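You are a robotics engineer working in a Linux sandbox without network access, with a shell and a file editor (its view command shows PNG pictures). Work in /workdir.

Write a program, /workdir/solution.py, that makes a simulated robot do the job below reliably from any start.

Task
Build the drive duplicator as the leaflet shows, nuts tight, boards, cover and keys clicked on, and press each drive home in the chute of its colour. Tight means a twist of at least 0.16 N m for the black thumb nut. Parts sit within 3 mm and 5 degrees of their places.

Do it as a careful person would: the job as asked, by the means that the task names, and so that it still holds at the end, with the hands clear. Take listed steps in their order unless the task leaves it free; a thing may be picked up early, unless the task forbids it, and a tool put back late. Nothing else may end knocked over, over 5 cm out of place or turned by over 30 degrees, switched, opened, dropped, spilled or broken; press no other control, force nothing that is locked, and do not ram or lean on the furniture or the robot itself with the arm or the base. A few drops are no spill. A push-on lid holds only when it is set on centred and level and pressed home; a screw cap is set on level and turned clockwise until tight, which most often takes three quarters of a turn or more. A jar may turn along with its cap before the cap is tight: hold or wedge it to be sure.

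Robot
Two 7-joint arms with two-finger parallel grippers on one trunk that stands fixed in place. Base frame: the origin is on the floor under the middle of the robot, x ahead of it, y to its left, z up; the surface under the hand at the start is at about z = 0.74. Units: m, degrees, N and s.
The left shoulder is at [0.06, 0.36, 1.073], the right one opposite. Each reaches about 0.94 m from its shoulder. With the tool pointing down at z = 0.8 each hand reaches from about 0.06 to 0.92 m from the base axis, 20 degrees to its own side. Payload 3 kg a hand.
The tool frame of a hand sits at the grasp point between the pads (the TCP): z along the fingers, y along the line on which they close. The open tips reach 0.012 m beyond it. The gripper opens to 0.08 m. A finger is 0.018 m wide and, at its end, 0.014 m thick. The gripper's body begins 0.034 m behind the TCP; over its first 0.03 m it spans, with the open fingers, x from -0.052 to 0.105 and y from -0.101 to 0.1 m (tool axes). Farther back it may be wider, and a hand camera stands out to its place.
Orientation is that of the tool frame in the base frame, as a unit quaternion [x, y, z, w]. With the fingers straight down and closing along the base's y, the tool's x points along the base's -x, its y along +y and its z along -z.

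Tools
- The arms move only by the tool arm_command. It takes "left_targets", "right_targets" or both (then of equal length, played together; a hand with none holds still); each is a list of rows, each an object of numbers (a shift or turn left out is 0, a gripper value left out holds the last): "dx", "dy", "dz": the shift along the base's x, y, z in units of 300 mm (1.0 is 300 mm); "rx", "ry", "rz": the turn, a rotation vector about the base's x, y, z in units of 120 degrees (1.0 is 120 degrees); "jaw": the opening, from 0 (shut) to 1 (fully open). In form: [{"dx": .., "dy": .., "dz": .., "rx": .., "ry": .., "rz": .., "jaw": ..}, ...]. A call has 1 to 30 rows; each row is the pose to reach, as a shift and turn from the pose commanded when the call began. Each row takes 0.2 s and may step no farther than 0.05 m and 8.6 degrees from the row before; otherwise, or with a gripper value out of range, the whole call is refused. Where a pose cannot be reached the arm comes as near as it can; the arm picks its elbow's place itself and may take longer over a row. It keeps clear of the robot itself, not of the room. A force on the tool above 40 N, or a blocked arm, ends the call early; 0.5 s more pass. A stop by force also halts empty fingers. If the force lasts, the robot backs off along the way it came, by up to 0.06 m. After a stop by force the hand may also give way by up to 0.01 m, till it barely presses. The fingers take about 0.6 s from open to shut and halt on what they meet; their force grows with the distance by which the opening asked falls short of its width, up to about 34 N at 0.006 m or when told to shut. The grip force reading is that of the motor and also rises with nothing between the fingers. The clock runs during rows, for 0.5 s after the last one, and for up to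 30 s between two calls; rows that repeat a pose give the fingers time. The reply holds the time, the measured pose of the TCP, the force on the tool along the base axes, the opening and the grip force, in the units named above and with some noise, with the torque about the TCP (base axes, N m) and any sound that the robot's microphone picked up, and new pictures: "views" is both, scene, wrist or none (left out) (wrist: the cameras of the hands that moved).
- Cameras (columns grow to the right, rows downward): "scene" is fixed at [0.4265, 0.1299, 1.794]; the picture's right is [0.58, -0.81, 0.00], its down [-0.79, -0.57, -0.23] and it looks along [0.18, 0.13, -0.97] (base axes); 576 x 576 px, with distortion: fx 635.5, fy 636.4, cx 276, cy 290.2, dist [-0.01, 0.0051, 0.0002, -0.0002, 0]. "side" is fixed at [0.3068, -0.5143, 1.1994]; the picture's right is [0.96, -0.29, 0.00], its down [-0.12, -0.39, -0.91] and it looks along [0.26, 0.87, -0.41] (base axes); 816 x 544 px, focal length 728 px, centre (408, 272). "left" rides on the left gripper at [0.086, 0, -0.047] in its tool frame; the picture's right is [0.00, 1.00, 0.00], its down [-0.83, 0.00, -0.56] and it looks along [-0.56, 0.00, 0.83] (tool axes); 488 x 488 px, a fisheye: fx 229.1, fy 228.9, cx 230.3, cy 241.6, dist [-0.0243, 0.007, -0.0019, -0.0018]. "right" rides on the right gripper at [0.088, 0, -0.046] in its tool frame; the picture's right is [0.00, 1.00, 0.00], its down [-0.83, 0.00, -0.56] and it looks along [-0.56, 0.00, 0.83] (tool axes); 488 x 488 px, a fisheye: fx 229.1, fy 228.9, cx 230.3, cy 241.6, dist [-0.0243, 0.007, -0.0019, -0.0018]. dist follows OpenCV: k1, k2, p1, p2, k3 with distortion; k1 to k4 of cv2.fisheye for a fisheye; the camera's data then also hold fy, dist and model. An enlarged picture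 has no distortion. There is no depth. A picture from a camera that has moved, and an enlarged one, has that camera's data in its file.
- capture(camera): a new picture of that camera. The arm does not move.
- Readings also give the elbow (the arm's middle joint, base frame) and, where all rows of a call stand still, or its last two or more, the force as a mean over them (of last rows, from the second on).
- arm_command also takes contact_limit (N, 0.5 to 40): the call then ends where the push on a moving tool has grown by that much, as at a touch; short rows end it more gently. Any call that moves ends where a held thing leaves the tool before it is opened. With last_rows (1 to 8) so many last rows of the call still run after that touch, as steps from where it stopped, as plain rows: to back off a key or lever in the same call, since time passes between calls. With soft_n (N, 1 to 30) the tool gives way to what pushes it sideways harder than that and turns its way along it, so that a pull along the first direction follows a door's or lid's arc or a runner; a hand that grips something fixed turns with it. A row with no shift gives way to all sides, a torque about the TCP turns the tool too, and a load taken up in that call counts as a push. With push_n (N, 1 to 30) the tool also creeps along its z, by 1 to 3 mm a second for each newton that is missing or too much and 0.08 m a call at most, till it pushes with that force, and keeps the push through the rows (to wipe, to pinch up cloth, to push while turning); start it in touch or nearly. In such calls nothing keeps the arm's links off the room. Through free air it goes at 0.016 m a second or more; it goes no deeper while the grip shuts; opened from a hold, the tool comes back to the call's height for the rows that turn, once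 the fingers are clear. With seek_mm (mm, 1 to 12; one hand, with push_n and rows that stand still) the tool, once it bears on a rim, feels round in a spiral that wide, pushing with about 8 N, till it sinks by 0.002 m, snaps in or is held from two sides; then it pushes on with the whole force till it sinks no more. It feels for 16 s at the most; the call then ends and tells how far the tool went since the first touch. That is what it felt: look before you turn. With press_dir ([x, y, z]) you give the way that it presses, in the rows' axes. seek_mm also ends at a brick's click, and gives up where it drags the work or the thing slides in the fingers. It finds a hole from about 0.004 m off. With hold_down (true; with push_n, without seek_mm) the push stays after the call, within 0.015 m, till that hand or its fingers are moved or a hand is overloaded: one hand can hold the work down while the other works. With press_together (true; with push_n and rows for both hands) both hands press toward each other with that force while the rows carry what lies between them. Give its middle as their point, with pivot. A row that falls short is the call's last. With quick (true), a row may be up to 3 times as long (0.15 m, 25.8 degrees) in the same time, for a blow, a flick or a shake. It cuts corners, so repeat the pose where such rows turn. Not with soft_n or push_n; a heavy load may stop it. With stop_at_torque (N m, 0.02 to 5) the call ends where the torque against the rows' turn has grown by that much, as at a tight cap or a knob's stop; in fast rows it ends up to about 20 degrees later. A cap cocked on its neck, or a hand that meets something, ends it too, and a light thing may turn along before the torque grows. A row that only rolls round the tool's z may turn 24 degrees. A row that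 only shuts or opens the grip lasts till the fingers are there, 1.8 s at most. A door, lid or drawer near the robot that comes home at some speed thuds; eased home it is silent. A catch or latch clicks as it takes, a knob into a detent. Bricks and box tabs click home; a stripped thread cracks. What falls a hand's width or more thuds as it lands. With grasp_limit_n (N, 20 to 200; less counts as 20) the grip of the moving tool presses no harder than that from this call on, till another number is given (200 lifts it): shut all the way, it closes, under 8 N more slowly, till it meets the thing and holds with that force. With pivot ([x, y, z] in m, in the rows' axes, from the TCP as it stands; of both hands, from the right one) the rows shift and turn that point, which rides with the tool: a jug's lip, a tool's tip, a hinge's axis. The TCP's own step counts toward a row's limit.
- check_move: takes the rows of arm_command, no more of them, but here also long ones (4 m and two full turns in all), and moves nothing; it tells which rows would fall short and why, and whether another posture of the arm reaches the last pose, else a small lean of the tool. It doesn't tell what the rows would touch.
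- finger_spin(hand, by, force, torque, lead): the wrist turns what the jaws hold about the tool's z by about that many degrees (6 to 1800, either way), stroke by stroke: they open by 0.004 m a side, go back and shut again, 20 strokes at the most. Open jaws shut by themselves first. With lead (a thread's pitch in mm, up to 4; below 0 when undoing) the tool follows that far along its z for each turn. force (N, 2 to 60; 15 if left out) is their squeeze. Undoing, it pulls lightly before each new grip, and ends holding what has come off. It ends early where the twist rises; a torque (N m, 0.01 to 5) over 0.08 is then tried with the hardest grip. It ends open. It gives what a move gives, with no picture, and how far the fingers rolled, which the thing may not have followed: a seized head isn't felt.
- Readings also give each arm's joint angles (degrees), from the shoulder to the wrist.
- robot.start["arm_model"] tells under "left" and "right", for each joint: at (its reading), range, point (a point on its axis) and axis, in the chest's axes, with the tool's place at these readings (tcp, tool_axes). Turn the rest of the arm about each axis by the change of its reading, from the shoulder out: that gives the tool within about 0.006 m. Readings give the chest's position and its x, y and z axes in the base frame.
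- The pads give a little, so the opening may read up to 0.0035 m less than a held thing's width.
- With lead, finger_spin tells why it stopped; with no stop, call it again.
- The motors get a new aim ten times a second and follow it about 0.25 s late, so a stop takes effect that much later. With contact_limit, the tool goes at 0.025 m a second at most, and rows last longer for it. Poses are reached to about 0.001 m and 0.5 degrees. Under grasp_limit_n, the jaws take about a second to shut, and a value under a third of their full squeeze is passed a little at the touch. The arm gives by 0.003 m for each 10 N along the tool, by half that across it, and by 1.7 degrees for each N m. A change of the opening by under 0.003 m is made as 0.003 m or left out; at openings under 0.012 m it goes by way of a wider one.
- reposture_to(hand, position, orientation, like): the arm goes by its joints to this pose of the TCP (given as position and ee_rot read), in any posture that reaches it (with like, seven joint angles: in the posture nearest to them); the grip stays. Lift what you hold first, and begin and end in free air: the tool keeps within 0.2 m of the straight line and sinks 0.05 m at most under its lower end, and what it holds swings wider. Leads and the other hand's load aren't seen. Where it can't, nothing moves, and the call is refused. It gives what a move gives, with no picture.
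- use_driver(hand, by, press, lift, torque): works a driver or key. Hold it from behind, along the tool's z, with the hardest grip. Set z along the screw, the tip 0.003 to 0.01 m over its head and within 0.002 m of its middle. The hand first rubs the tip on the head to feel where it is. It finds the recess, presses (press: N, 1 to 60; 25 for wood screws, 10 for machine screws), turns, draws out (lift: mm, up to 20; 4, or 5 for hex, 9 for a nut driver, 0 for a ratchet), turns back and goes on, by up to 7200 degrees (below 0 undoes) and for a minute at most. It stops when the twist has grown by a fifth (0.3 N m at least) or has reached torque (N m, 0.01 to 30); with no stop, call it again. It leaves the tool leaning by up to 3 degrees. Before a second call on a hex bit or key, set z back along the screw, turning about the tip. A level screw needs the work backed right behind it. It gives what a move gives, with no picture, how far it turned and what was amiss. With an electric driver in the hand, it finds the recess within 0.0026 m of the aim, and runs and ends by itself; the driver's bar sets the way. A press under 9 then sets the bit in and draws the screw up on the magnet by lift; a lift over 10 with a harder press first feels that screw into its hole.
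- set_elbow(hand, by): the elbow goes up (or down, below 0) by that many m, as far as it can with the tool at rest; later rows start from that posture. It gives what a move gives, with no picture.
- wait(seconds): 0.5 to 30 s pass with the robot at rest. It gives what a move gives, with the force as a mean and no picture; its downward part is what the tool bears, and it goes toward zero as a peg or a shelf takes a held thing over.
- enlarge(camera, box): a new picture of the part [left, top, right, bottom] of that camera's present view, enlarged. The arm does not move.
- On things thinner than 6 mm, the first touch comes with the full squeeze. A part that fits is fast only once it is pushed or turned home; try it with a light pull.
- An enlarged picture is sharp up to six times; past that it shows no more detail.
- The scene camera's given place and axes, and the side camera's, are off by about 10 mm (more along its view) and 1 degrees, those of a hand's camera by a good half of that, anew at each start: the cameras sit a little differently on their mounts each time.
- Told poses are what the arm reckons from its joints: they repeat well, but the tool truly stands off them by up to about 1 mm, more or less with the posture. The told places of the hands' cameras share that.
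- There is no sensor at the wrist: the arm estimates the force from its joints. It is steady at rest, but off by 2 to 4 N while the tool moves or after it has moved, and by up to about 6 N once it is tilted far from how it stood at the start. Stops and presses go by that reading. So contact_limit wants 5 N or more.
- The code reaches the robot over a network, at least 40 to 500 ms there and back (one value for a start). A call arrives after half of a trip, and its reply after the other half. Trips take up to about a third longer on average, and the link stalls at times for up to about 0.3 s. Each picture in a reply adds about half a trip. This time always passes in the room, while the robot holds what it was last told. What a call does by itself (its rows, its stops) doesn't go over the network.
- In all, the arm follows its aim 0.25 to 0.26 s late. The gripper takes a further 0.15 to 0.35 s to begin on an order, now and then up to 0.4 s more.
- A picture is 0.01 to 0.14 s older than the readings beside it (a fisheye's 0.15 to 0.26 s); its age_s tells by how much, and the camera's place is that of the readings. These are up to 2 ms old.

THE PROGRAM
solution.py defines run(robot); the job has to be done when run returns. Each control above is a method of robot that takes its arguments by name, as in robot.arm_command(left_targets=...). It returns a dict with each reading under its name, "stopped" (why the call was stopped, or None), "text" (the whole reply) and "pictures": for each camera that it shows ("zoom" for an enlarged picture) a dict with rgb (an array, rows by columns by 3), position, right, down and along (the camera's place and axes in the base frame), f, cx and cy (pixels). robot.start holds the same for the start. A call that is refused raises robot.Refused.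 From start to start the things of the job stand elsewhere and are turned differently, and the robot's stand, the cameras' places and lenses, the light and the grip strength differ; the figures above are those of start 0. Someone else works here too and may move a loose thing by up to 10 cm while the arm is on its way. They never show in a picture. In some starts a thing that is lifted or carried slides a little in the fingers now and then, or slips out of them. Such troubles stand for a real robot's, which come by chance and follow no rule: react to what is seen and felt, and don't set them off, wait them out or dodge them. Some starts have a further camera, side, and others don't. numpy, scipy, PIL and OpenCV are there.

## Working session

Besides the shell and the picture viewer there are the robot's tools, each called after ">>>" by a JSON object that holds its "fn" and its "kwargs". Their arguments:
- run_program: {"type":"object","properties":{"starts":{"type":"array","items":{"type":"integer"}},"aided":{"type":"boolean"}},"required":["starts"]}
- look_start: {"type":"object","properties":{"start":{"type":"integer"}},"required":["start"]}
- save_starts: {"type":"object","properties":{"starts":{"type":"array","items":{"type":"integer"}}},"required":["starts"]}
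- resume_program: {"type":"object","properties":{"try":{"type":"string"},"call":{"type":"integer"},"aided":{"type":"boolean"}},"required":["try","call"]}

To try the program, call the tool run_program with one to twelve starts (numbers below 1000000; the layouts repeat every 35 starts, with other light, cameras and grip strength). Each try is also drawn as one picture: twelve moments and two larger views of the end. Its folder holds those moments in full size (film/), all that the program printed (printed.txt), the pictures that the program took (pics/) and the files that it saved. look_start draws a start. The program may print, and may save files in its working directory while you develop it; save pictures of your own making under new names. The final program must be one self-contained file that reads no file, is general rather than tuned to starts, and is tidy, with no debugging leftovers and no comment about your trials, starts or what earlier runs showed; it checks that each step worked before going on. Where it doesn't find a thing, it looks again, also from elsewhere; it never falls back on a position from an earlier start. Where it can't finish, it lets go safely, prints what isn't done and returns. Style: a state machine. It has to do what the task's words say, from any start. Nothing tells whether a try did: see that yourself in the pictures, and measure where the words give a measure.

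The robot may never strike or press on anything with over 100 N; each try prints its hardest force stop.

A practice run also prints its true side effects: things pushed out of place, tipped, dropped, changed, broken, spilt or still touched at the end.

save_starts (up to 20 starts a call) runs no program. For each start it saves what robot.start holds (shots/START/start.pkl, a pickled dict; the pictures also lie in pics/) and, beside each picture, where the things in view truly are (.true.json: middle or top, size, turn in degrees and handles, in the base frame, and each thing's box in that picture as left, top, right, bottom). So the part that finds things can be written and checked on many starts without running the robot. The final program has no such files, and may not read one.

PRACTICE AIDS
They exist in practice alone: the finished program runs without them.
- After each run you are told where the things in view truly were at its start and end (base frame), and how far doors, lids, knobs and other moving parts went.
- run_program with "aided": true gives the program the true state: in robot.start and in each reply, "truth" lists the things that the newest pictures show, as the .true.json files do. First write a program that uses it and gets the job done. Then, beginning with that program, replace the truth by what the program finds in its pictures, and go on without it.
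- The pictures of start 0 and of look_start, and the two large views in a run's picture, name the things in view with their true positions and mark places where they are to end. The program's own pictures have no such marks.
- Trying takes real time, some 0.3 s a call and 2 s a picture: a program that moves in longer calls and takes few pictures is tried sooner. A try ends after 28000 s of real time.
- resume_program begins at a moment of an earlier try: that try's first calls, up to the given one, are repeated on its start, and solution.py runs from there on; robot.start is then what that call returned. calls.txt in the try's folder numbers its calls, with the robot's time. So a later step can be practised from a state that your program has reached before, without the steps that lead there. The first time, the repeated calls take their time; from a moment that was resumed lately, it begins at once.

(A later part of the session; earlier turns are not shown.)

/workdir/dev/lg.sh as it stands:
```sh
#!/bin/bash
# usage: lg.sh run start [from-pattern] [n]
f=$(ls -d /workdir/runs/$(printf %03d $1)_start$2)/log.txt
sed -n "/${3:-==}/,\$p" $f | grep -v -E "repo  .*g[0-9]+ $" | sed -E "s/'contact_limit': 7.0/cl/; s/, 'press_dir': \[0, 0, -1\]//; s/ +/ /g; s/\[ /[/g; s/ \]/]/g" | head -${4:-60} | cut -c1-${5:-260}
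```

```bash
cd /workdir; dev/lg.sh 20 1 "== thumb" 400 210 | grep -v -E "^ #.*(g0 |g3[0-9] )$" | sed -n 1,150p | cut -c1-200
```

```text
== thumb nut -> right thumb nut right cost 0.44 w 23.50 at [0. 0. 14.] z [0. 0. -1.] askew 0 call 273 pic 104 t 342
 sight 0.14 0.59 true-est [-99.7 -8.9 -0.6] y0.0 foot0.0
!! TROUBLE in sight : the thumb nut is not where it was
== thumb nut -> right thumb nut left cost 0.29 w 23.50 at [0. 0. 14.] z [0. 0. -1.] askew 0 call 310 pic 125 t 375
 sight 0.83 0.46 true-est [-0. 0.7 -0.6] y0.0 foot0.0
 align 0.76 0.67 [-1.07 0.31 0.49 0.01 0.02 0.02] true-est [-0.5 2.4 0.1] y0.0 foot50.0 base true-est [-0.8 1.7 -0.7] y0.1 foot0.0
 touch 5.53 true-est [-0.4 0.9 0.3] y0.0 foot32.0 inB [88.1 27.1 32.] y-12.0
 spin 1914 66 -0.11 -0.29 0.04 [-92.0] [(-92.0, 0.751), (98.0, 0.766)]
 spin 1980 66 -0.10 -0.13 0.09 [-92.0] [(-92.0, 0.751), (32.0, 0.766)]
 spin 2046 66 -0.32 -0.13 -0.02 [-92.0] [(-92.0, 0.751), (-34.0, 0.766)]
 spin 2068 22 -0.14 -0.03 0.10 [-92.0] [(-92.0, 0.751), (-57.0, 0.766)]
 spin 2090 22 -0.17 -0.03 0.09 [-92.0] [(-92.0, 0.751), (-79.0, 0.766)]
 spin 2112 22 -0.06 0.13 0.19 [-92.0] [(-92.0, 0.751), (-101.0, 0.766)]
 spin 2122 10 -0.10 0.13 0.17 [-92.0] [(-93.0, 0.751), (-105.0, 0.766)]
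 spin 2132 10 -0.11 0.38 0.24 [-92.0] [(-93.0, 0.751), (-108.0, 0.766)]
 spin 2142 10 -0.05 0.07 0.18 [-92.0] [(-93.0, 0.751), (-117.0, 0.766)]
 spin 2152 10 -0.22 0.23 0.14 [-92.0] [(-93.0, 0.751), (-127.0, 0.766)]
 spin 2174 22 0.03 0.13 0.23 [-92.0] [(-93.0, 0.751), (-139.0, 0.766)]
 spin 2184 10 -0.08 0.13 0.18 [-92.0] [(-94.0, 0.751), (-140.0, 0.766)]
 spin 2194 10 0.07 0.38 0.33 [-92.0] [(-94.0, 0.751), (-140.0, 0.766)]
 inspect 0.74 [0.15 -0.08 0.37 0.33 0.15 -0.] true-est [0.3 2.4 -0.4] y0.0 foot26.0 inB [88.1 27.1 26.] y-49.0
== thumb nut -> spot right cost 8.09 w 23.50 at [-2. 0. 15.] z [0.14 0. -0.99] askew 0 call 435 pic 136 t 671
 sight 0.87 0.61 true-est [-1.1 0.4 -1.3] y0.0 foot0.0
 down 1.00 [-0.58 0.19 0.34 -0.43 0.35 0.24] true-est [-0.3 0. -1.] y0.0 foot19.0 inB [44. -227.6 19.] y-109.0
== thumb nut -> left thumb nut left cost 0.71 w 23.50 at [0. 0. 14.] z [0. 0. -1.] askew 0 call 458 pic 138 t 694
 sight 0.92 0.72 true-est [0.3 2.4 -0.6] y0.0 foot0.0
 align 0.78 0.70 [-0.71 0.47 0.09 0.42 0.26 -0.] true-est [2.1 -0.3 -0.2] y0.0 foot49.0 base true-est [2.3 1. -0.6] y0.2 foot0.0
 touch 5.65 true-est [0.7 -0.3 -0.] y0.0 foot32.0 inB [-88. 26.9 32.] y102.0
 spin 1914 66 -0.19 -0.29 -0.02 [-92.0] [(-92.0, 0.751), (-145.0, 0.766)]
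 spin 1980 66 -0.17 0.07 0.10 [-92.0] [(-92.0, 0.751), (150.0, 0.766)]
 spin 2046 66 -0.18 0.13 0.11 [-92.0] [(-92.0, 0.751), (84.0, 0.766)]
 spin 2068 22 -0.10 -0.03 0.10 [-92.0] [(-92.0, 0.751), (62.0, 0.766)]
 spin 2090 22 -0.34 -0.03 -0.02 [-92.0] [(-92.0, 0.751), (40.0, 0.766)]
 spin 2112 22 -0.06 -0.03 0.12 [-92.0] [(-92.0, 0.751), (18.0, 0.766)]
 spin 2134 22 0.00 -0.03 0.15 [-92.0] [(-92.0, 0.751), (-4.0, 0.766)]
 spin 2144 10 0.06 0.23 0.26 [-92.0] [(-92.0, 0.751), (-14.0, 0.766)]
 spin 2154 10 -0.02 0.23 0.22 [-92.0] [(-93.0, 0.751), (-19.0, 0.766)]
 spin 2164 10 -0.01 0.07 0.18 [-92.0] [(-93.0, 0.751), (-20.0, 0.766)]
 spin 2174 10 -0.08 0.07 0.14 [-92.0] [(-93.0, 0.751), (-20.0, 0.766)]
 spin 2196 22 -0.11 -0.03 0.10 [-92.0] [(-93.0, 0.751), (-32.0, 0.766)]
 spin 2218 22 0.04 0.48 0.32 [-92.0] [(-93.0, 0.751), (-43.0, 0.766)]
 spin 2228 10 0.02 0.48 0.31 [-92.0] [(-94.0, 0.751), (-45.0, 0.766)]
 inspect 0.77 [-0.07 -0.16 0.16 -0.52 0.61 -0.02] true-est [1.5 0.4 -0.3] y0.0 foot26.0 inB [-88. 26.9 26.] y47.0
== switch board -> switch board left cost 4.15 w 52.60 at [26. 2. 28.] z [-0. -0.21 -0.98] askew 0 call 588 pic 149 t 1020
 sight 0.83 0.41 true-est [0.2 1.1 0.4] y-0.1 foot0.0
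 align 0.68 0.61 [-0.56 0.3 -0.53 0.11 -0.29 0.23] true-est [0.1 0.7 0.5] y-0.4 foot26.0 base true-est [0.7 -0. -0.2] y0.2 foot0.0
 touch 0.44 true-est [0.1 0.5 0.3] y0.1 foot11.0 inB [-0.4 -47. 11.] y0.0
 #608 961.0 l arm_ [632.8 109.4 777.3] F [0.7 -1.3 14.4] w51.8 g33 heard: snap
 push -1.01 true-est [0. 0.4 0.8] y0.1 foot10.0 inB [-0.4 -47. 10.] y0.0
 inspect 0.73 [-0.09 0.17 -0.79 1.71 0.09 0.08] true-est [0.7 0.4 0.7] y0.3 foot10.0 inB [-0.4 -47. 10.] y0.0
== display -> display left cost 0.85 w 18.00 at [0. 0. 20.] z [0. 0. -1.] askew 0 call 616 pic 159 t 1064
 sight 1.00 0.59 true-est [-0.5 0.5 0.] y0.5 foot0.0
 align 0.91 0.67 [-0.71 0.38 0.12 0.11 0.11 0.79] true-est [-1. 2.6 -0.2] y-0.0 foot34.0 base true-est [-0. 1.5 -0.2] y0.3 foot0.0
 touch 3.37 true-est [0.5 1.7 0.3] y0.6 foot22.0 inB [-34.4 -47.2 22.] y0.0
 #637 999.0 l arm_ [632.8 169.4 777.3] F [3.8 2. 17.4] w17.0 g33 heard: snap
 push -0.53 true-est [-0.3 1.4 0.2] y0.4 foot18.0 inB [-34.4 -47.2 18.] y0.0
 inspect 0.94 [0.14 -0.1 0.35 -0.21 0.45 0.09] true-est [-0.5 1.4 -0.9] y0.3 foot18.0 inB [-34.4 -47.2 18.] y0.0
== cover -> cover left cost 8.44 w 39.00 at [-68. 0. 16.] z [0.5 -0. -0.87] askew 0 call 647 pic 170 t 1111
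 sight 0.77 0.74 true-est [1.4 0.5 -0.1] y0.1 foot0.0
 align 0.92 0.65 [-0.12 0.51 0.56 0.47 -0.15 -0.73] true-est [1.6 0.7 -0.6] y0.4 foot44.0 base true-est [1.5 -0. -0.5] y0.2 foot0.0
 touch 1.71 true-est [0.8 0.1 -1.2] y0.2 foot11.0 inB [-0.4 -46. 11.] y0.0
 push -0.79 true-est [-0.1 -0.5 1.3] y0.2 foot11.0 inB [-0.4 -47. 11.] y0.0
 tips -0.29 true-est [2.5 0.2 0.5] y0.2 foot11.0 inB [-0.4 -46. 11.] y0.0
 #683 1063.3 l arm_ [630.1 135.9 778.7] F [0.1 0.6 14.8] w11.5 g0 heard: snap
 press -1.19 true-est [1.5 0.2 -0.5] y0.2 foot10.0 inB [-0.4 -47. 10.] y0.0
 inspect 0.77 [-0.06 0.08 0.13 0.26 0.37 -0.26] true-est [-0.6 1.7 -0.8] y0.6 foot10.0 inB [-0.4 -47. 10.] y0.0
== red key -> red key left cost 0.72 w 15.00 at [0. 0. 14.] z [0. 0. -1.] askew 0 call 692 pic 182 t 1196
 sight 1.00 0.68 true-est [0.7 0.1 -0.7] y0.0 foot0.0
 align 0.86 0.65 [0.42 0.29 0.19 -0.17 -1.36 -0.02] true-est [0. 0.3 -0.9] y0.0 foot43.0 base true-est [-0.7 0.8 0.1] y0.2 foot0.0
 touch 5.19 true-est [0.4 -0.3 -0.9] y0.0 foot31.0 inB [26.6 -46.1 31.] y-167.0
 #713 1105.9 l arm_ {'push_n': 10, 'seek_mm': 4} [631.4 109.3 781.9] F [-0.2 1.5 1.3] w13.9 g33 the left tool went since the first touch: [-0.0006, 0.0003, -0.0008] | heard: snap
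 seek 0.98 true-est [-0.3 0.3 -0.7] y0.0 foot27.0 inB [25.7 -47.1 27.] y-166.0
 push 1.08 true-est [-0.1 0.2 -0.8] y0.0 foot27.0 inB [25.7 -47.1 27.] y-165.0
 inspect 0.94 [-0.92 -0.07 1.77 -0.15 0.13 0.03] true-est [0.1 0.3 -1.6] y0.0 foot27.0 inB [25.7 -47.1 27.] y-165.0
== white key -> white key left cost 0.76 w 15.00 at [0. 0. 14.] z [0. 0. -1.] askew 0 call 723 pic 193 t 1245
 sight 1.00 0.79 true-est [1.4 0.7 -0.3] y0.0 foot0.0
 align 0.71 0.73 [0.87 0.2 0.05 -0.96 -1.67 -0.05] true-est [-0.5 1.1 -1.1] y0.0 foot42.0 base true-est [-0.6 1.4 -0.2] y0.3 foot0.0
 align 0.68 0.69 [0.74 0.22 0.16 -1.02 -2.39 -0.05] true-est [-0.3 1.6 -1.2] y0.0 foot37.0 base true-est [-0.5 1.6 -0.1] y0.3 foot0.0
 touch 1.47 true-est [-0.5 1.2 -0.5] y0.0 foot28.0 inB [1.6 -47. 28.] y36.0
 #753 1157.2 l arm_ [632.2 132.2 781.6] F [-2.1 1.2 12.5] w13.9 g32 heard: snap
 push 0.47 true-est [-0.4 1. -0.5] y0.0 foot27.0 inB [1.6 -47. 27.] y36.0
 inspect 0.87 [-0.29 -0.06 1.04 0.07 0.1 -0.04] true-est [-0.4 1.4 -1.2] y0.0 foot27.0 inB [1.6 -47. 27.] y36.0
== yellow key -> yellow key left cost 1.84 w 15.00 at [-2. 0. 15.] z [0.21 0. -0.98] askew 0 call 763 pic 209 t 1307
 sight 1.00 0.36 
 align 0.76 0.70 [-0.67 0.34 0.31 0.02 -0.85 -0.05] base true-est [-0.7 1.7 -0.3] y0.6 foot0.0
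 align 0.79 0.71 [-0.74 0.51 0.46 0.52 -1.15 -0.44] base true-est [-0.7 1.5 -0.3] y0.5 foot0.0
 touch 1.35 
 #791 1203.7 l arm_ [629.2 88. 782.8] F [-0.5 -1.7 6.7] w13.7 g33 heard: snap
 push -0.26 
 inspect 0.79 [0.27 0.02 0.06 -0.85 0.93 0.] 
== orange drive -> orange drive right cost 0.65 w 25.50 at [2. -0. 139.] z [-0.17 0. -0.98] askew 0 call 801 pic 225 t 1370
 sight 0.69 0.74 true-est [-1.3 -2.1 -1.1] y0.4 foot4.0
 align 0.78 0.76 [3.67 -0.09 0.82 0.06 -1.02 0.08] true-est [-1.2 0.6 -1.5] y0.2 foot70.0 base true-est [-1.1 -0.1 -0.9] y0.3 foot0.0
 align 0.75 0.75 [3.54 -0.08 0.62 0.04 -0.98 0.08] true-est [-1. -0.2 -0.8] y-0.3 foot68.0 base true-est [-1. -0.4 -0.8] y0.2 foot0.0
 touch 4.69 true-est [-0.7 0.1 -1.] y0.3 foot22.0 inB [-1.2 5. 22.] y0.0
 #837 1271.6 l arm_ [685.6 134.2 944.2] F [-2.6 0.3 0.1] w0.0 g26 
 #838 1273.3 l arm_ {cl} [685.6 135.1 920.6] F [0.1 0. 1.1] w0.0 g26 
 tips -3.63 true-est [-1.3 -0.5 1.7] y0.2 foot20.0 inB [-0.2 5. 20.] y0.0
 #840 1276.2 l arm_ [685.5 135.4 919.] F [-1.2 -0.2 5.4] w0.0 g26 
 #841 1278.0 l arm_ [684.5 136. 918.6] F [0. -0.2 13.5] w0.0 g26 
 #842 1279.8 l arm_ [684.8 135.3 917.9] F [0.3 -0.5 19.7] w0.0 g26 heard: snap
 #843 1281.5 l arm_ [684.7 136.1 917.8] F [-0.9 -0.7 -0.9] w0.0 g25 
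 press -6.53 true-est [-1.3 -0.5 0.7] y0.2 foot19.0 inB [-0.2 5. 19.] y0.0
 #844 1282.7 l arm_ [684.6 135.8 972.3] F [-0.7 0.7 0.] w0.0 g26 
 inspect 0.87 [0.06 1.86 0.67 0.72 -0.12 0.09] true-est [-0.6 1.2 0.4] y0.3 foot19.0 inB [-0.2 5. 19.] y0.0
== teal drive -> teal drive right cost 20.29 w 25.50 at [3. -0. 140.] z [-0.26 0. -0.97] askew 10 call 848 pic 234 t 1453
 sight 0.62 0.81 true-est [-0.8 -2.7 0.7] y-1.0 foot4.0
 gauge 0.73 [2.13 -0.02 -0.43 -0.09 0.06 0.04] true-est [-0.6 0.3 -3.2] y-0.2 foot57.0 inB [230.2 199.2 57.] y17.0
 align 0.80 0.75 [0.66 -0.36 0.51 -0.21 0.07 -0.35] true-est [-1.4 -1.9 -0.7] y-0.4 foot71.0 base true-est [-1.2 -0.5 -1.7] y0.1 foot0.0
 touch 5.54 true-est [-0.5 -1.6 -0.8] y-0.7 foot24.0 inB [0.3 49. 24.] y-1.0
 #882 1352.0 l arm_ [729.4 132.7 945.6] F [-2. 0.3 -0.4] w0.0 g25 
 #883 1353.6 l arm_ {cl} [729.2 133.3 920.2] F [-2.5 0.8 1.] w0.0 g26 
 tips -4.73 true-est [-1.3 -0.8 0.8] y0.1 foot20.0 inB [0.3 49. 20.] y0.0
 #885 1356.6 l arm_ [728.5 133.4 918.8] F [-1.4 1.3 4.8] w0.0 g26 
 #886 1358.4 l arm_ [728.3 133.6 918.7] F [-1.1 1. 11.1] w0.0 g25 
 #887 1360.2 l arm_ [727.5 134. 918.6] F [-1.6 1.3 18.4] w0.0 g26 
 #888 1362.0 l arm_ [727.6 134. 917.8] F [0.1 1.1 22.9] w0.0 g26 heard: snap
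 #889 1363.7 l arm_ [727.3 134.2 917.8] F [-1.5 0.3 0.4] w0.0 g26 
 press -7.43 true-est [-1.3 -0.8 -0.2] y0.1 foot19.0 inB [0.3 49. 19.] y0.0
 #890 1364.8 l arm_ [727.7 134.4 972.] F [0.9 -0.5 -1.] w0.0 g26 
 inspect 0.82 [0.45 -0.14 0.08 -0.01 -0.18 -0.24] true-est [0.3 0.6 0.3] y0.6 foot19.0 inB [0.3 49. 19.] y0.0
```

View /workdir/runs/020_start1/film.png

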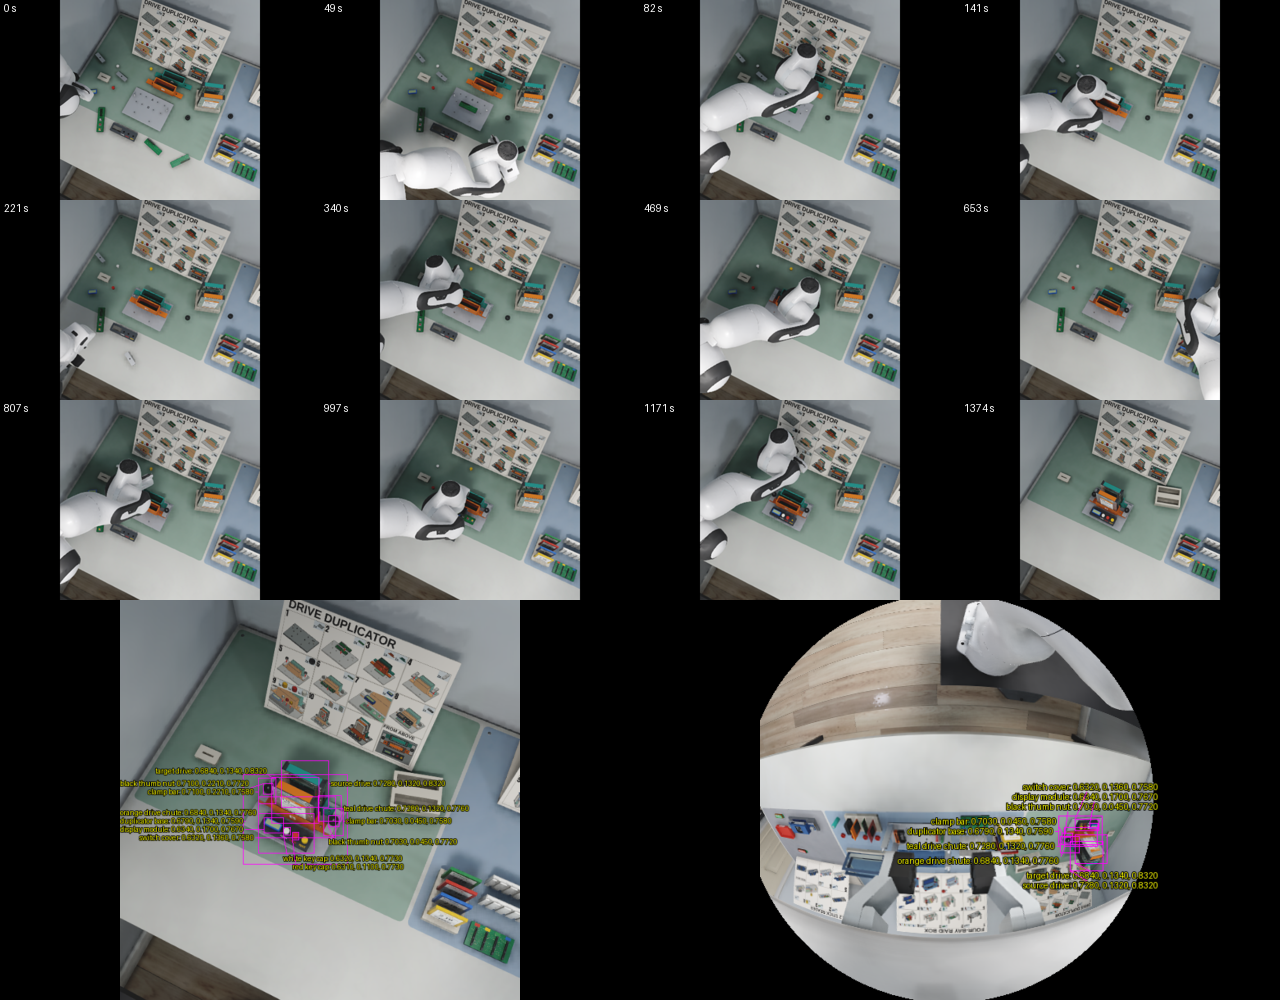

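```bash
cd /workdir; wc -l src/*.py
```

```text
  163 src/a_core.py
  161 src/b_shape.py
  257 src/c_parts.py
  171 src/d_fit.py
   78 src/e_arm.py
  186 src/f_plan.py
  156 src/g_hand.py
  253 src/h_find.py
  299 src/i_cell.py
  303 src/j_job.py
 2027 total
```

```bash
cd /workdir; cat src/j_job.py
```

```text
# ---------------------------------------------------------------- the job, state by state

TOUCH = 7.0
PUSH = 28.0
ON_TABLE = (6, 6, 1.0, 0.2, 0.2, 6)
MOST_SETBACKS = 7
SWING, RUN_DOWN, TIGHT, WRIST_GIVE = 66, 2040, 0.2, 1.7


def measure(views, thing, shape, screens, reach):
    """The pose of a thing that stands on the table within reach mm of where it is thought to be, and its support."""
    yaws = [0] if thing.kind.round else np.arange(-(reach // 3), reach // 3 + 1) * 1.5
    poses = sweep(views, shape, [thing.T @ place(yaw=yaw) for yaw in yaws], lattice(np.eye(3)[:2], reach, 0.8),
                  screens, 2)
    return best_fit(views, shape, poses, (6, 6, 3, 2, 2, 6) if shape is DRIVE else ON_TABLE, screens=screens)


def measure_hold(hand, views, screens):
    """Finds how the part sits in the fingers: where it was gripped, unless the pictures show that it has slid."""
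    shape, grip, tool = hand.thing.kind.shape, hand.grip, views[0].tool
    pads, across = tool @ place(z=7), tool[:3, :2].T
    if grip.askew:
        holds = [hand.hold] + [inv(blend(grip.first, grip.T, share)) for share in np.linspace(0, 1, 13)]
        poses = sweep(views, shape, [tool @ hold for hold in holds], lattice(across, 4, 0.8), screens)
        T, support = best_fit(views, shape, poses, (2, 2, 2, 2, 2, 2), screens=screens)
        hand.hold = inv(tool) @ T
        return support
    own = place(z=-7) @ hand.hold
    sights = [(view, shape, lambda x, _: pads @ twist(x) @ own) for view in views]
    found = []
    for tilts, shifts, spread in (((0, -2, 2), lattice(across, 2, 0.5), (2, 1, 0.25, 1, 2, 2)),
                                  (range(-24, 25, 3), lattice([across[0], UP], 7, 0.7), (2, 1, 5, 2, 10, 3))):
        for T in sweep(views, shape, [pads @ pose(R=rot_y(tilt)) @ own for tilt in tilts], shifts, screens, 2):
            x, support = adjust(sights, untwist(inv(pads) @ T @ inv(own)), spread, (1.5, 1, 0.5, 0.4), screens)
            found.append((support - 0.05 * (spread[2] > 1), support, x))
        _, support, x = max(found, key=lambda fitted: fitted[0])
        if support > 0.7 and abs(x[0]) < 1.5:
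            break
    hand.hold = place(z=7) @ twist(x) @ own
    return support


class Job:
    """The state machine. Each state is a method that gives the next one."""

    def __init__(self, robot):
        self.cell = Cell(robot)
        self.plan, self.seat, self.hand, self.thing = None, None, None, None
        self.setbacks, self.trouble = 0, None

    def run(self):
        state = self.survey
        while state:
            try:
                state = state()
            except Trouble as trouble:
                self.setbacks, self.trouble = self.setbacks + 1, trouble
                state = self.recover if self.setbacks <= MOST_SETBACKS else self.give_up

    def open_seats(self):
        filled = [thing.seat for thing in self.cell.seated()]
        return [step for step in ([seat for seat in step if seat not in filled] for step in LEAFLET) if step]

    def home(self):
        """The pose that the part has when it is right home."""
        seat = self.cell.base.T @ self.seat.T
        return min((seat @ place(yaw=turn) for turn in self.seat.kind.turns),
                   key=lambda T: angle_between(T, self.plan.goal))

    def height(self):
        """How far the part in the hand is above its home."""
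        return (self.hand.pose @ self.hand.hold - self.home())[2, 3]

    def go_over(self, hand, T, q):
        self.cell.travel(hand, hand.arm.solve(T, q)[0][0])

    def release(self, gap):
        hand = self.hand
        hand.move(max(hand.width, hand.grip.width) + gap, rest=1)
        hand.thing = None
        hand.move(hand.aim @ place(z=-4), step=4 * MM)
        hand.lift(HOVER)

    def look_at_load(self):
        hand = self.hand
        hand.settle()
        return hand.look(apply(hand.pose @ hand.hold, self.thing.kind.shape.corners), 10 * MM)

    def find_base(self, views, assembly, screens):
        for reach in (4, 15):
            T, support = measure(views, self.cell.base, assembly, screens, reach)
            if support > 0.55:
                self.cell.move_base(T)
                return support
        raise Trouble("the base is not where it was")

    def look_at_base(self, assembly):
        near = apply(self.cell.base.T, assembly.point)
        return self.hand.look(near[np.linalg.norm((near - self.home()[:3, 3])[:, :2], axis=1) < 0.11], 5 * MM, 200)

    # ---- states

    def survey(self):
        self.cell.survey()
        return self.choose

    def choose(self):
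        if not self.open_seats():
            return self.finish
        seats = self.open_seats()[0]
        self.plan, self.seat = self.cell.plan(seats)
        if not self.plan:
            self.thing = None
            raise Trouble(f"no way was found to fit the {seats[0].name}")
        self.hand, self.thing = self.plan.hand, self.plan.thing
        return self.sight

    def sight(self):
        """Looks at the part from just above it."""
        plan, hand, thing = self.plan, self.hand, self.thing
        self.go_over(hand, shifted(plan.start @ plan.grip.first, HOVER * UP), plan.first)
        hand.move(plan.grip.opening, rest=1)
        views = hand.look(apply(thing.T, thing.kind.shape.corners), 12 * MM)
        T, support = measure(views, thing, thing.kind.shape, self.cell.screens(thing), 12)
        self.report("sight", T, support, likeness(views, thing.kind, T))
        if support < 0.5:
            raise Trouble(f"the {thing.kind.name} is not where it was")
        if thing.kind.round:
            T = pose(T[:3, 3], thing.T[:3, :3])
        plan.start, thing.T = T @ inv(thing.T) @ plan.start, T
        return self.pick

    def pick(self):
        hand, thing, grip = self.hand, self.thing, self.plan.grip
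        goal = self.plan.start @ grip.first
        hand.move(shifted(goal, 45 * MM * UP))
        if hand.move(goal, contact_limit=TOUCH) and hand.pose[2, 3] > goal[2, 3] + 1.5 * MM:
            self.cell.mishaps.append(goal)
            raise Trouble(f"the fingers met something on their way down to the {thing.kind.name}")
        hand.move(0, rest=1)
        if not max(0.5 * MM, grip.width - 4 * MM) < hand.width < grip.widest + 2 * MM:
            self.cell.mishaps.append(goal)
            raise Trouble(f"the fingers did not get hold of the {thing.kind.name}")
        hand.thing, hand.grip, hand.hold = thing, grip, inv(grip.T)
        if hand.lift(HOVER):
            raise Trouble(f"the {thing.kind.name} did not come up")
        if grip.askew:
            own = measure_hold(hand, self.look_at_load(), [])
            self.report("gauge", hand.pose @ hand.hold, own, untwist(hand.hold @ hand.grip.T))
        return self.carry

    def carry(self):
        plan = self.plan
        self.go_over(self.hand, shifted(plan.goal @ inv(self.hand.hold), plan.rise * UP), plan.last)
        return self.align if self.seat else self.set_down

    def set_down(self):
        hand, goal = self.hand, self.plan.goal
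        own = measure_hold(hand, self.look_at_load(), [])
        self.report("down", hand.pose @ hand.hold, own, untwist(hand.hold @ hand.grip.T))
        hand.move(shifted(goal @ inv(hand.hold), 15 * MM * UP))
        hand.move(shifted(goal @ inv(hand.hold), -2 * MM * UP), contact_limit=TOUCH, step=4 * MM)
        self.thing.T, self.thing.relays = goal, self.thing.relays + 1
        self.release(10 * MM)
        return self.choose

    def align(self):
        """Brings the part over its seat, seeing both in the same pictures."""
        hand, shape, assembly = self.hand, self.thing.kind.shape, self.cell.assembly()
        for _ in range(4):
            views = self.look_at_load() + self.look_at_base(assembly)
            own = measure_hold(hand, views, [(assembly, self.cell.base.T, 0)])
            held = views[0].tool @ hand.hold
            if own < 0.4:
                raise Trouble(f"the {self.thing.kind.name} does not sit right in the fingers")
            support = self.find_base(views, assembly, [(shape, held, MM)])
            over = shifted(self.home(), (self.seat.entry + 5 * MM) * UP)
            self.report("align", held, own, support, untwist(hand.hold @ hand.grip.T))
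            hand.move(over @ inv(hand.hold))
            if np.linalg.norm((over - held)[:2, 3]) < 2 * MM and angle_between(over, held) < 2:
                break
        return self.insert

    def insert(self):
        """Lowers the part onto its pegs, and feels for them if it comes to bear too high."""
        hand, seat = self.hand, self.seat
        hand.clicks = 0
        hand.move(shifted(self.home() @ inv(hand.hold), (seat.rest - 2 * MM) * UP), contact_limit=TOUCH, step=4 * MM)
        hand.settle()
        self.report("touch", hand.pose @ hand.hold, self.height() / MM)
        if self.height() > seat.rest + 2.5 * MM:
            hand.feel()
            self.report("seek", hand.pose @ hand.hold, self.height() / MM)
        if self.height() > seat.rest + 2.5 * MM:
            self.cell.mishaps.append(self.home() @ hand.grip.T)
            raise Trouble(f"the {seat.name} did not go into its place")
        if seat.kind is NUT:
            return self.tighten
        if seat.kind.presses and seat.kind.shape is not DRIVE:
            hand.push(PUSH)
            self.report("push", hand.pose @ hand.hold, self.height() / MM)
        self.release(RELEASE + MM)
        self.thing.T, self.thing.seat = self.home(), seat
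        return self.press if seat.kind.presses and not hand.clicks else self.inspect

    def press(self):
        """Presses on the part's middle with the fingertips until it clicks."""
        thing = self.thing
        ways = self.cell.approaches(thing, shifted(thing.T, self.seat.rest * UP), 20 * MM, grips=thing.kind.presses)
        plan = cheapest(thing, ways, ways)
        if not plan:
            raise Trouble(f"no way was found to press the {self.seat.name} home")
        hand, goal = plan.hand, plan.goal @ plan.grip.T
        self.go_over(hand, shifted(goal, 20 * MM * UP), plan.last)
        self.hand, hand.clicks = hand, 0
        hand.move(plan.grip.width, rest=1)
        hand.move(shifted(goal, -4 * MM * UP), contact_limit=TOUCH)
        hand.settle()
        self.report("tips", thing.T, (hand.pose - goal)[2, 3] / MM)
        hand.push(PUSH)
        self.report("press", thing.T, (hand.pose - goal)[2, 3] / MM)
        hand.lift(HOVER)
        hand.move(OPEN / 2)
        return self.inspect

    def tighten(self):
        """Runs the nut down in strokes that keep the fingers off the chutes, until the pads slip round it.

        The twist is told both by the arm's torque and by how far the wrist stays behind its aim."""
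        hand, seat = self.hand, self.seat
        end = shifted(hand.aim @ place(yaw=SWING / 2), -5 * MM * UP)
        hand.move(shifted(end, 5 * MM * UP), turn=10)
        hand.thing, readings, turned, twists = None, [], 0, np.zeros(1)
        while len(twists) < 4 or twists[-4:].mean() < TIGHT or twists[-4] < TIGHT / 2:
            stroke = 10 if twists[-1] > TIGHT * 0.75 else SWING if turned < RUN_DOWN else 22
            hand.move(hand.grip.width + 5 * MM, end @ place(yaw=-stroke), 0, turn=20)
            if hand.move(end, turn=14, rest=1) or turned > 1.6 * RUN_DOWN:
                raise Trouble(f"the {seat.name} did not come tight")
            turned += stroke
            readings.append((hand.read("moment")[2] + yaw_of(hand.pose @ inv(end)) / WRIST_GIVE) / 2)
            twists = np.array(readings) - np.median(readings[:25]) if len(readings) > 12 else twists
            if turned > 1900:
                DEV.seen = hand.call("enlarge", camera=hand.name, box=[130, 200, 330, 400]).get("truth", [])
                note("  spin", turned, stroke, hand.read("moment")[2], yaw_of(hand.pose @ inv(end)), float(twists[-1]),
                     [t["yaw"] for t in DEV.seen if "base" in t["name"]],
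                     [(t["yaw"], t["foot_top_z"][0]) for t in DEV.seen if ("nut" in t["name"] or "clamp" in t["name"]) and np.linalg.norm(np.subtract(t["centre"], end[:3, 3])) < 0.03])
        hand.move(hand.grip.width + 5 * MM, end @ place(yaw=-SWING / 2), turn=20)
        hand.lift(HOVER)
        self.thing.T, self.thing.seat = self.home(), seat
        return self.inspect

    def inspect(self):
        """Sees whether the part sits in its place."""
        cell, thing, hand = self.cell, self.thing, self.hand
        hand.settle()
        shape, rest = thing.kind.shape, cell.assembly(thing)
        views = hand.look(apply(thing.T, shape.corners), 12 * MM) + self.look_at_base(rest)
        self.find_base(views, rest, [(shape, thing.T, MM)])
        T, support = fit(views, shape, thing.T, (3, 3, 3, 2, 2, 3), screens=[(rest, cell.base.T, 0)])
        self.report("inspect", T, support, untwist(inv(thing.T) @ T))
        self.setbacks = 0
        return self.choose

    def recover(self):
        """Gets the hands clear, looks at the table anew, and puts down what is held."""
        cell = self.cell
        if not cell.surveyed:
            return self.survey
        for hand in cell.hands:
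            hand.settle()
            hand.aim = hand.pose
            if hand.thing and hand.width < hand.grip.width - 2.5 * MM:
                hand.thing = None
            if hand.pose[2, 3] < TABLE + 0.25:
                if not hand.thing and hand.jaw < hand.width - MM:
                    hand.move(hand.width + 6 * MM, rest=1)
                hand.lift(HOVER)
        cell.refresh((self.thing or cell.base).T[:2, 3] if self.hand is None else self.hand.pose[:2, 3])
        return self.put_aside if self.hand and self.hand.thing else self.choose

    def put_aside(self):
        hand, thing = self.hand, self.thing
        for places in self.cell.free_places(thing):
            way = Approach(hand, [hand.grip], places, self.cell.obstacles(thing), 20 * MM, False, [])
            self.plan, self.seat = cheapest(thing, [way], [way]), None
            if self.plan:
                return self.carry
        raise Trouble(f"no room was found to put the {thing.kind.name} down")

    def give_up(self):
        print("Stopped:", self.trouble)
        print("Not done:", ", ".join(seat.name for step in self.open_seats() for seat in step))

    def finish(self):
        for hand in self.cell.hands:
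            self.cell.park(hand)

    def report(self, *what):
        pass


def run(robot):
    Job(robot).run()
```

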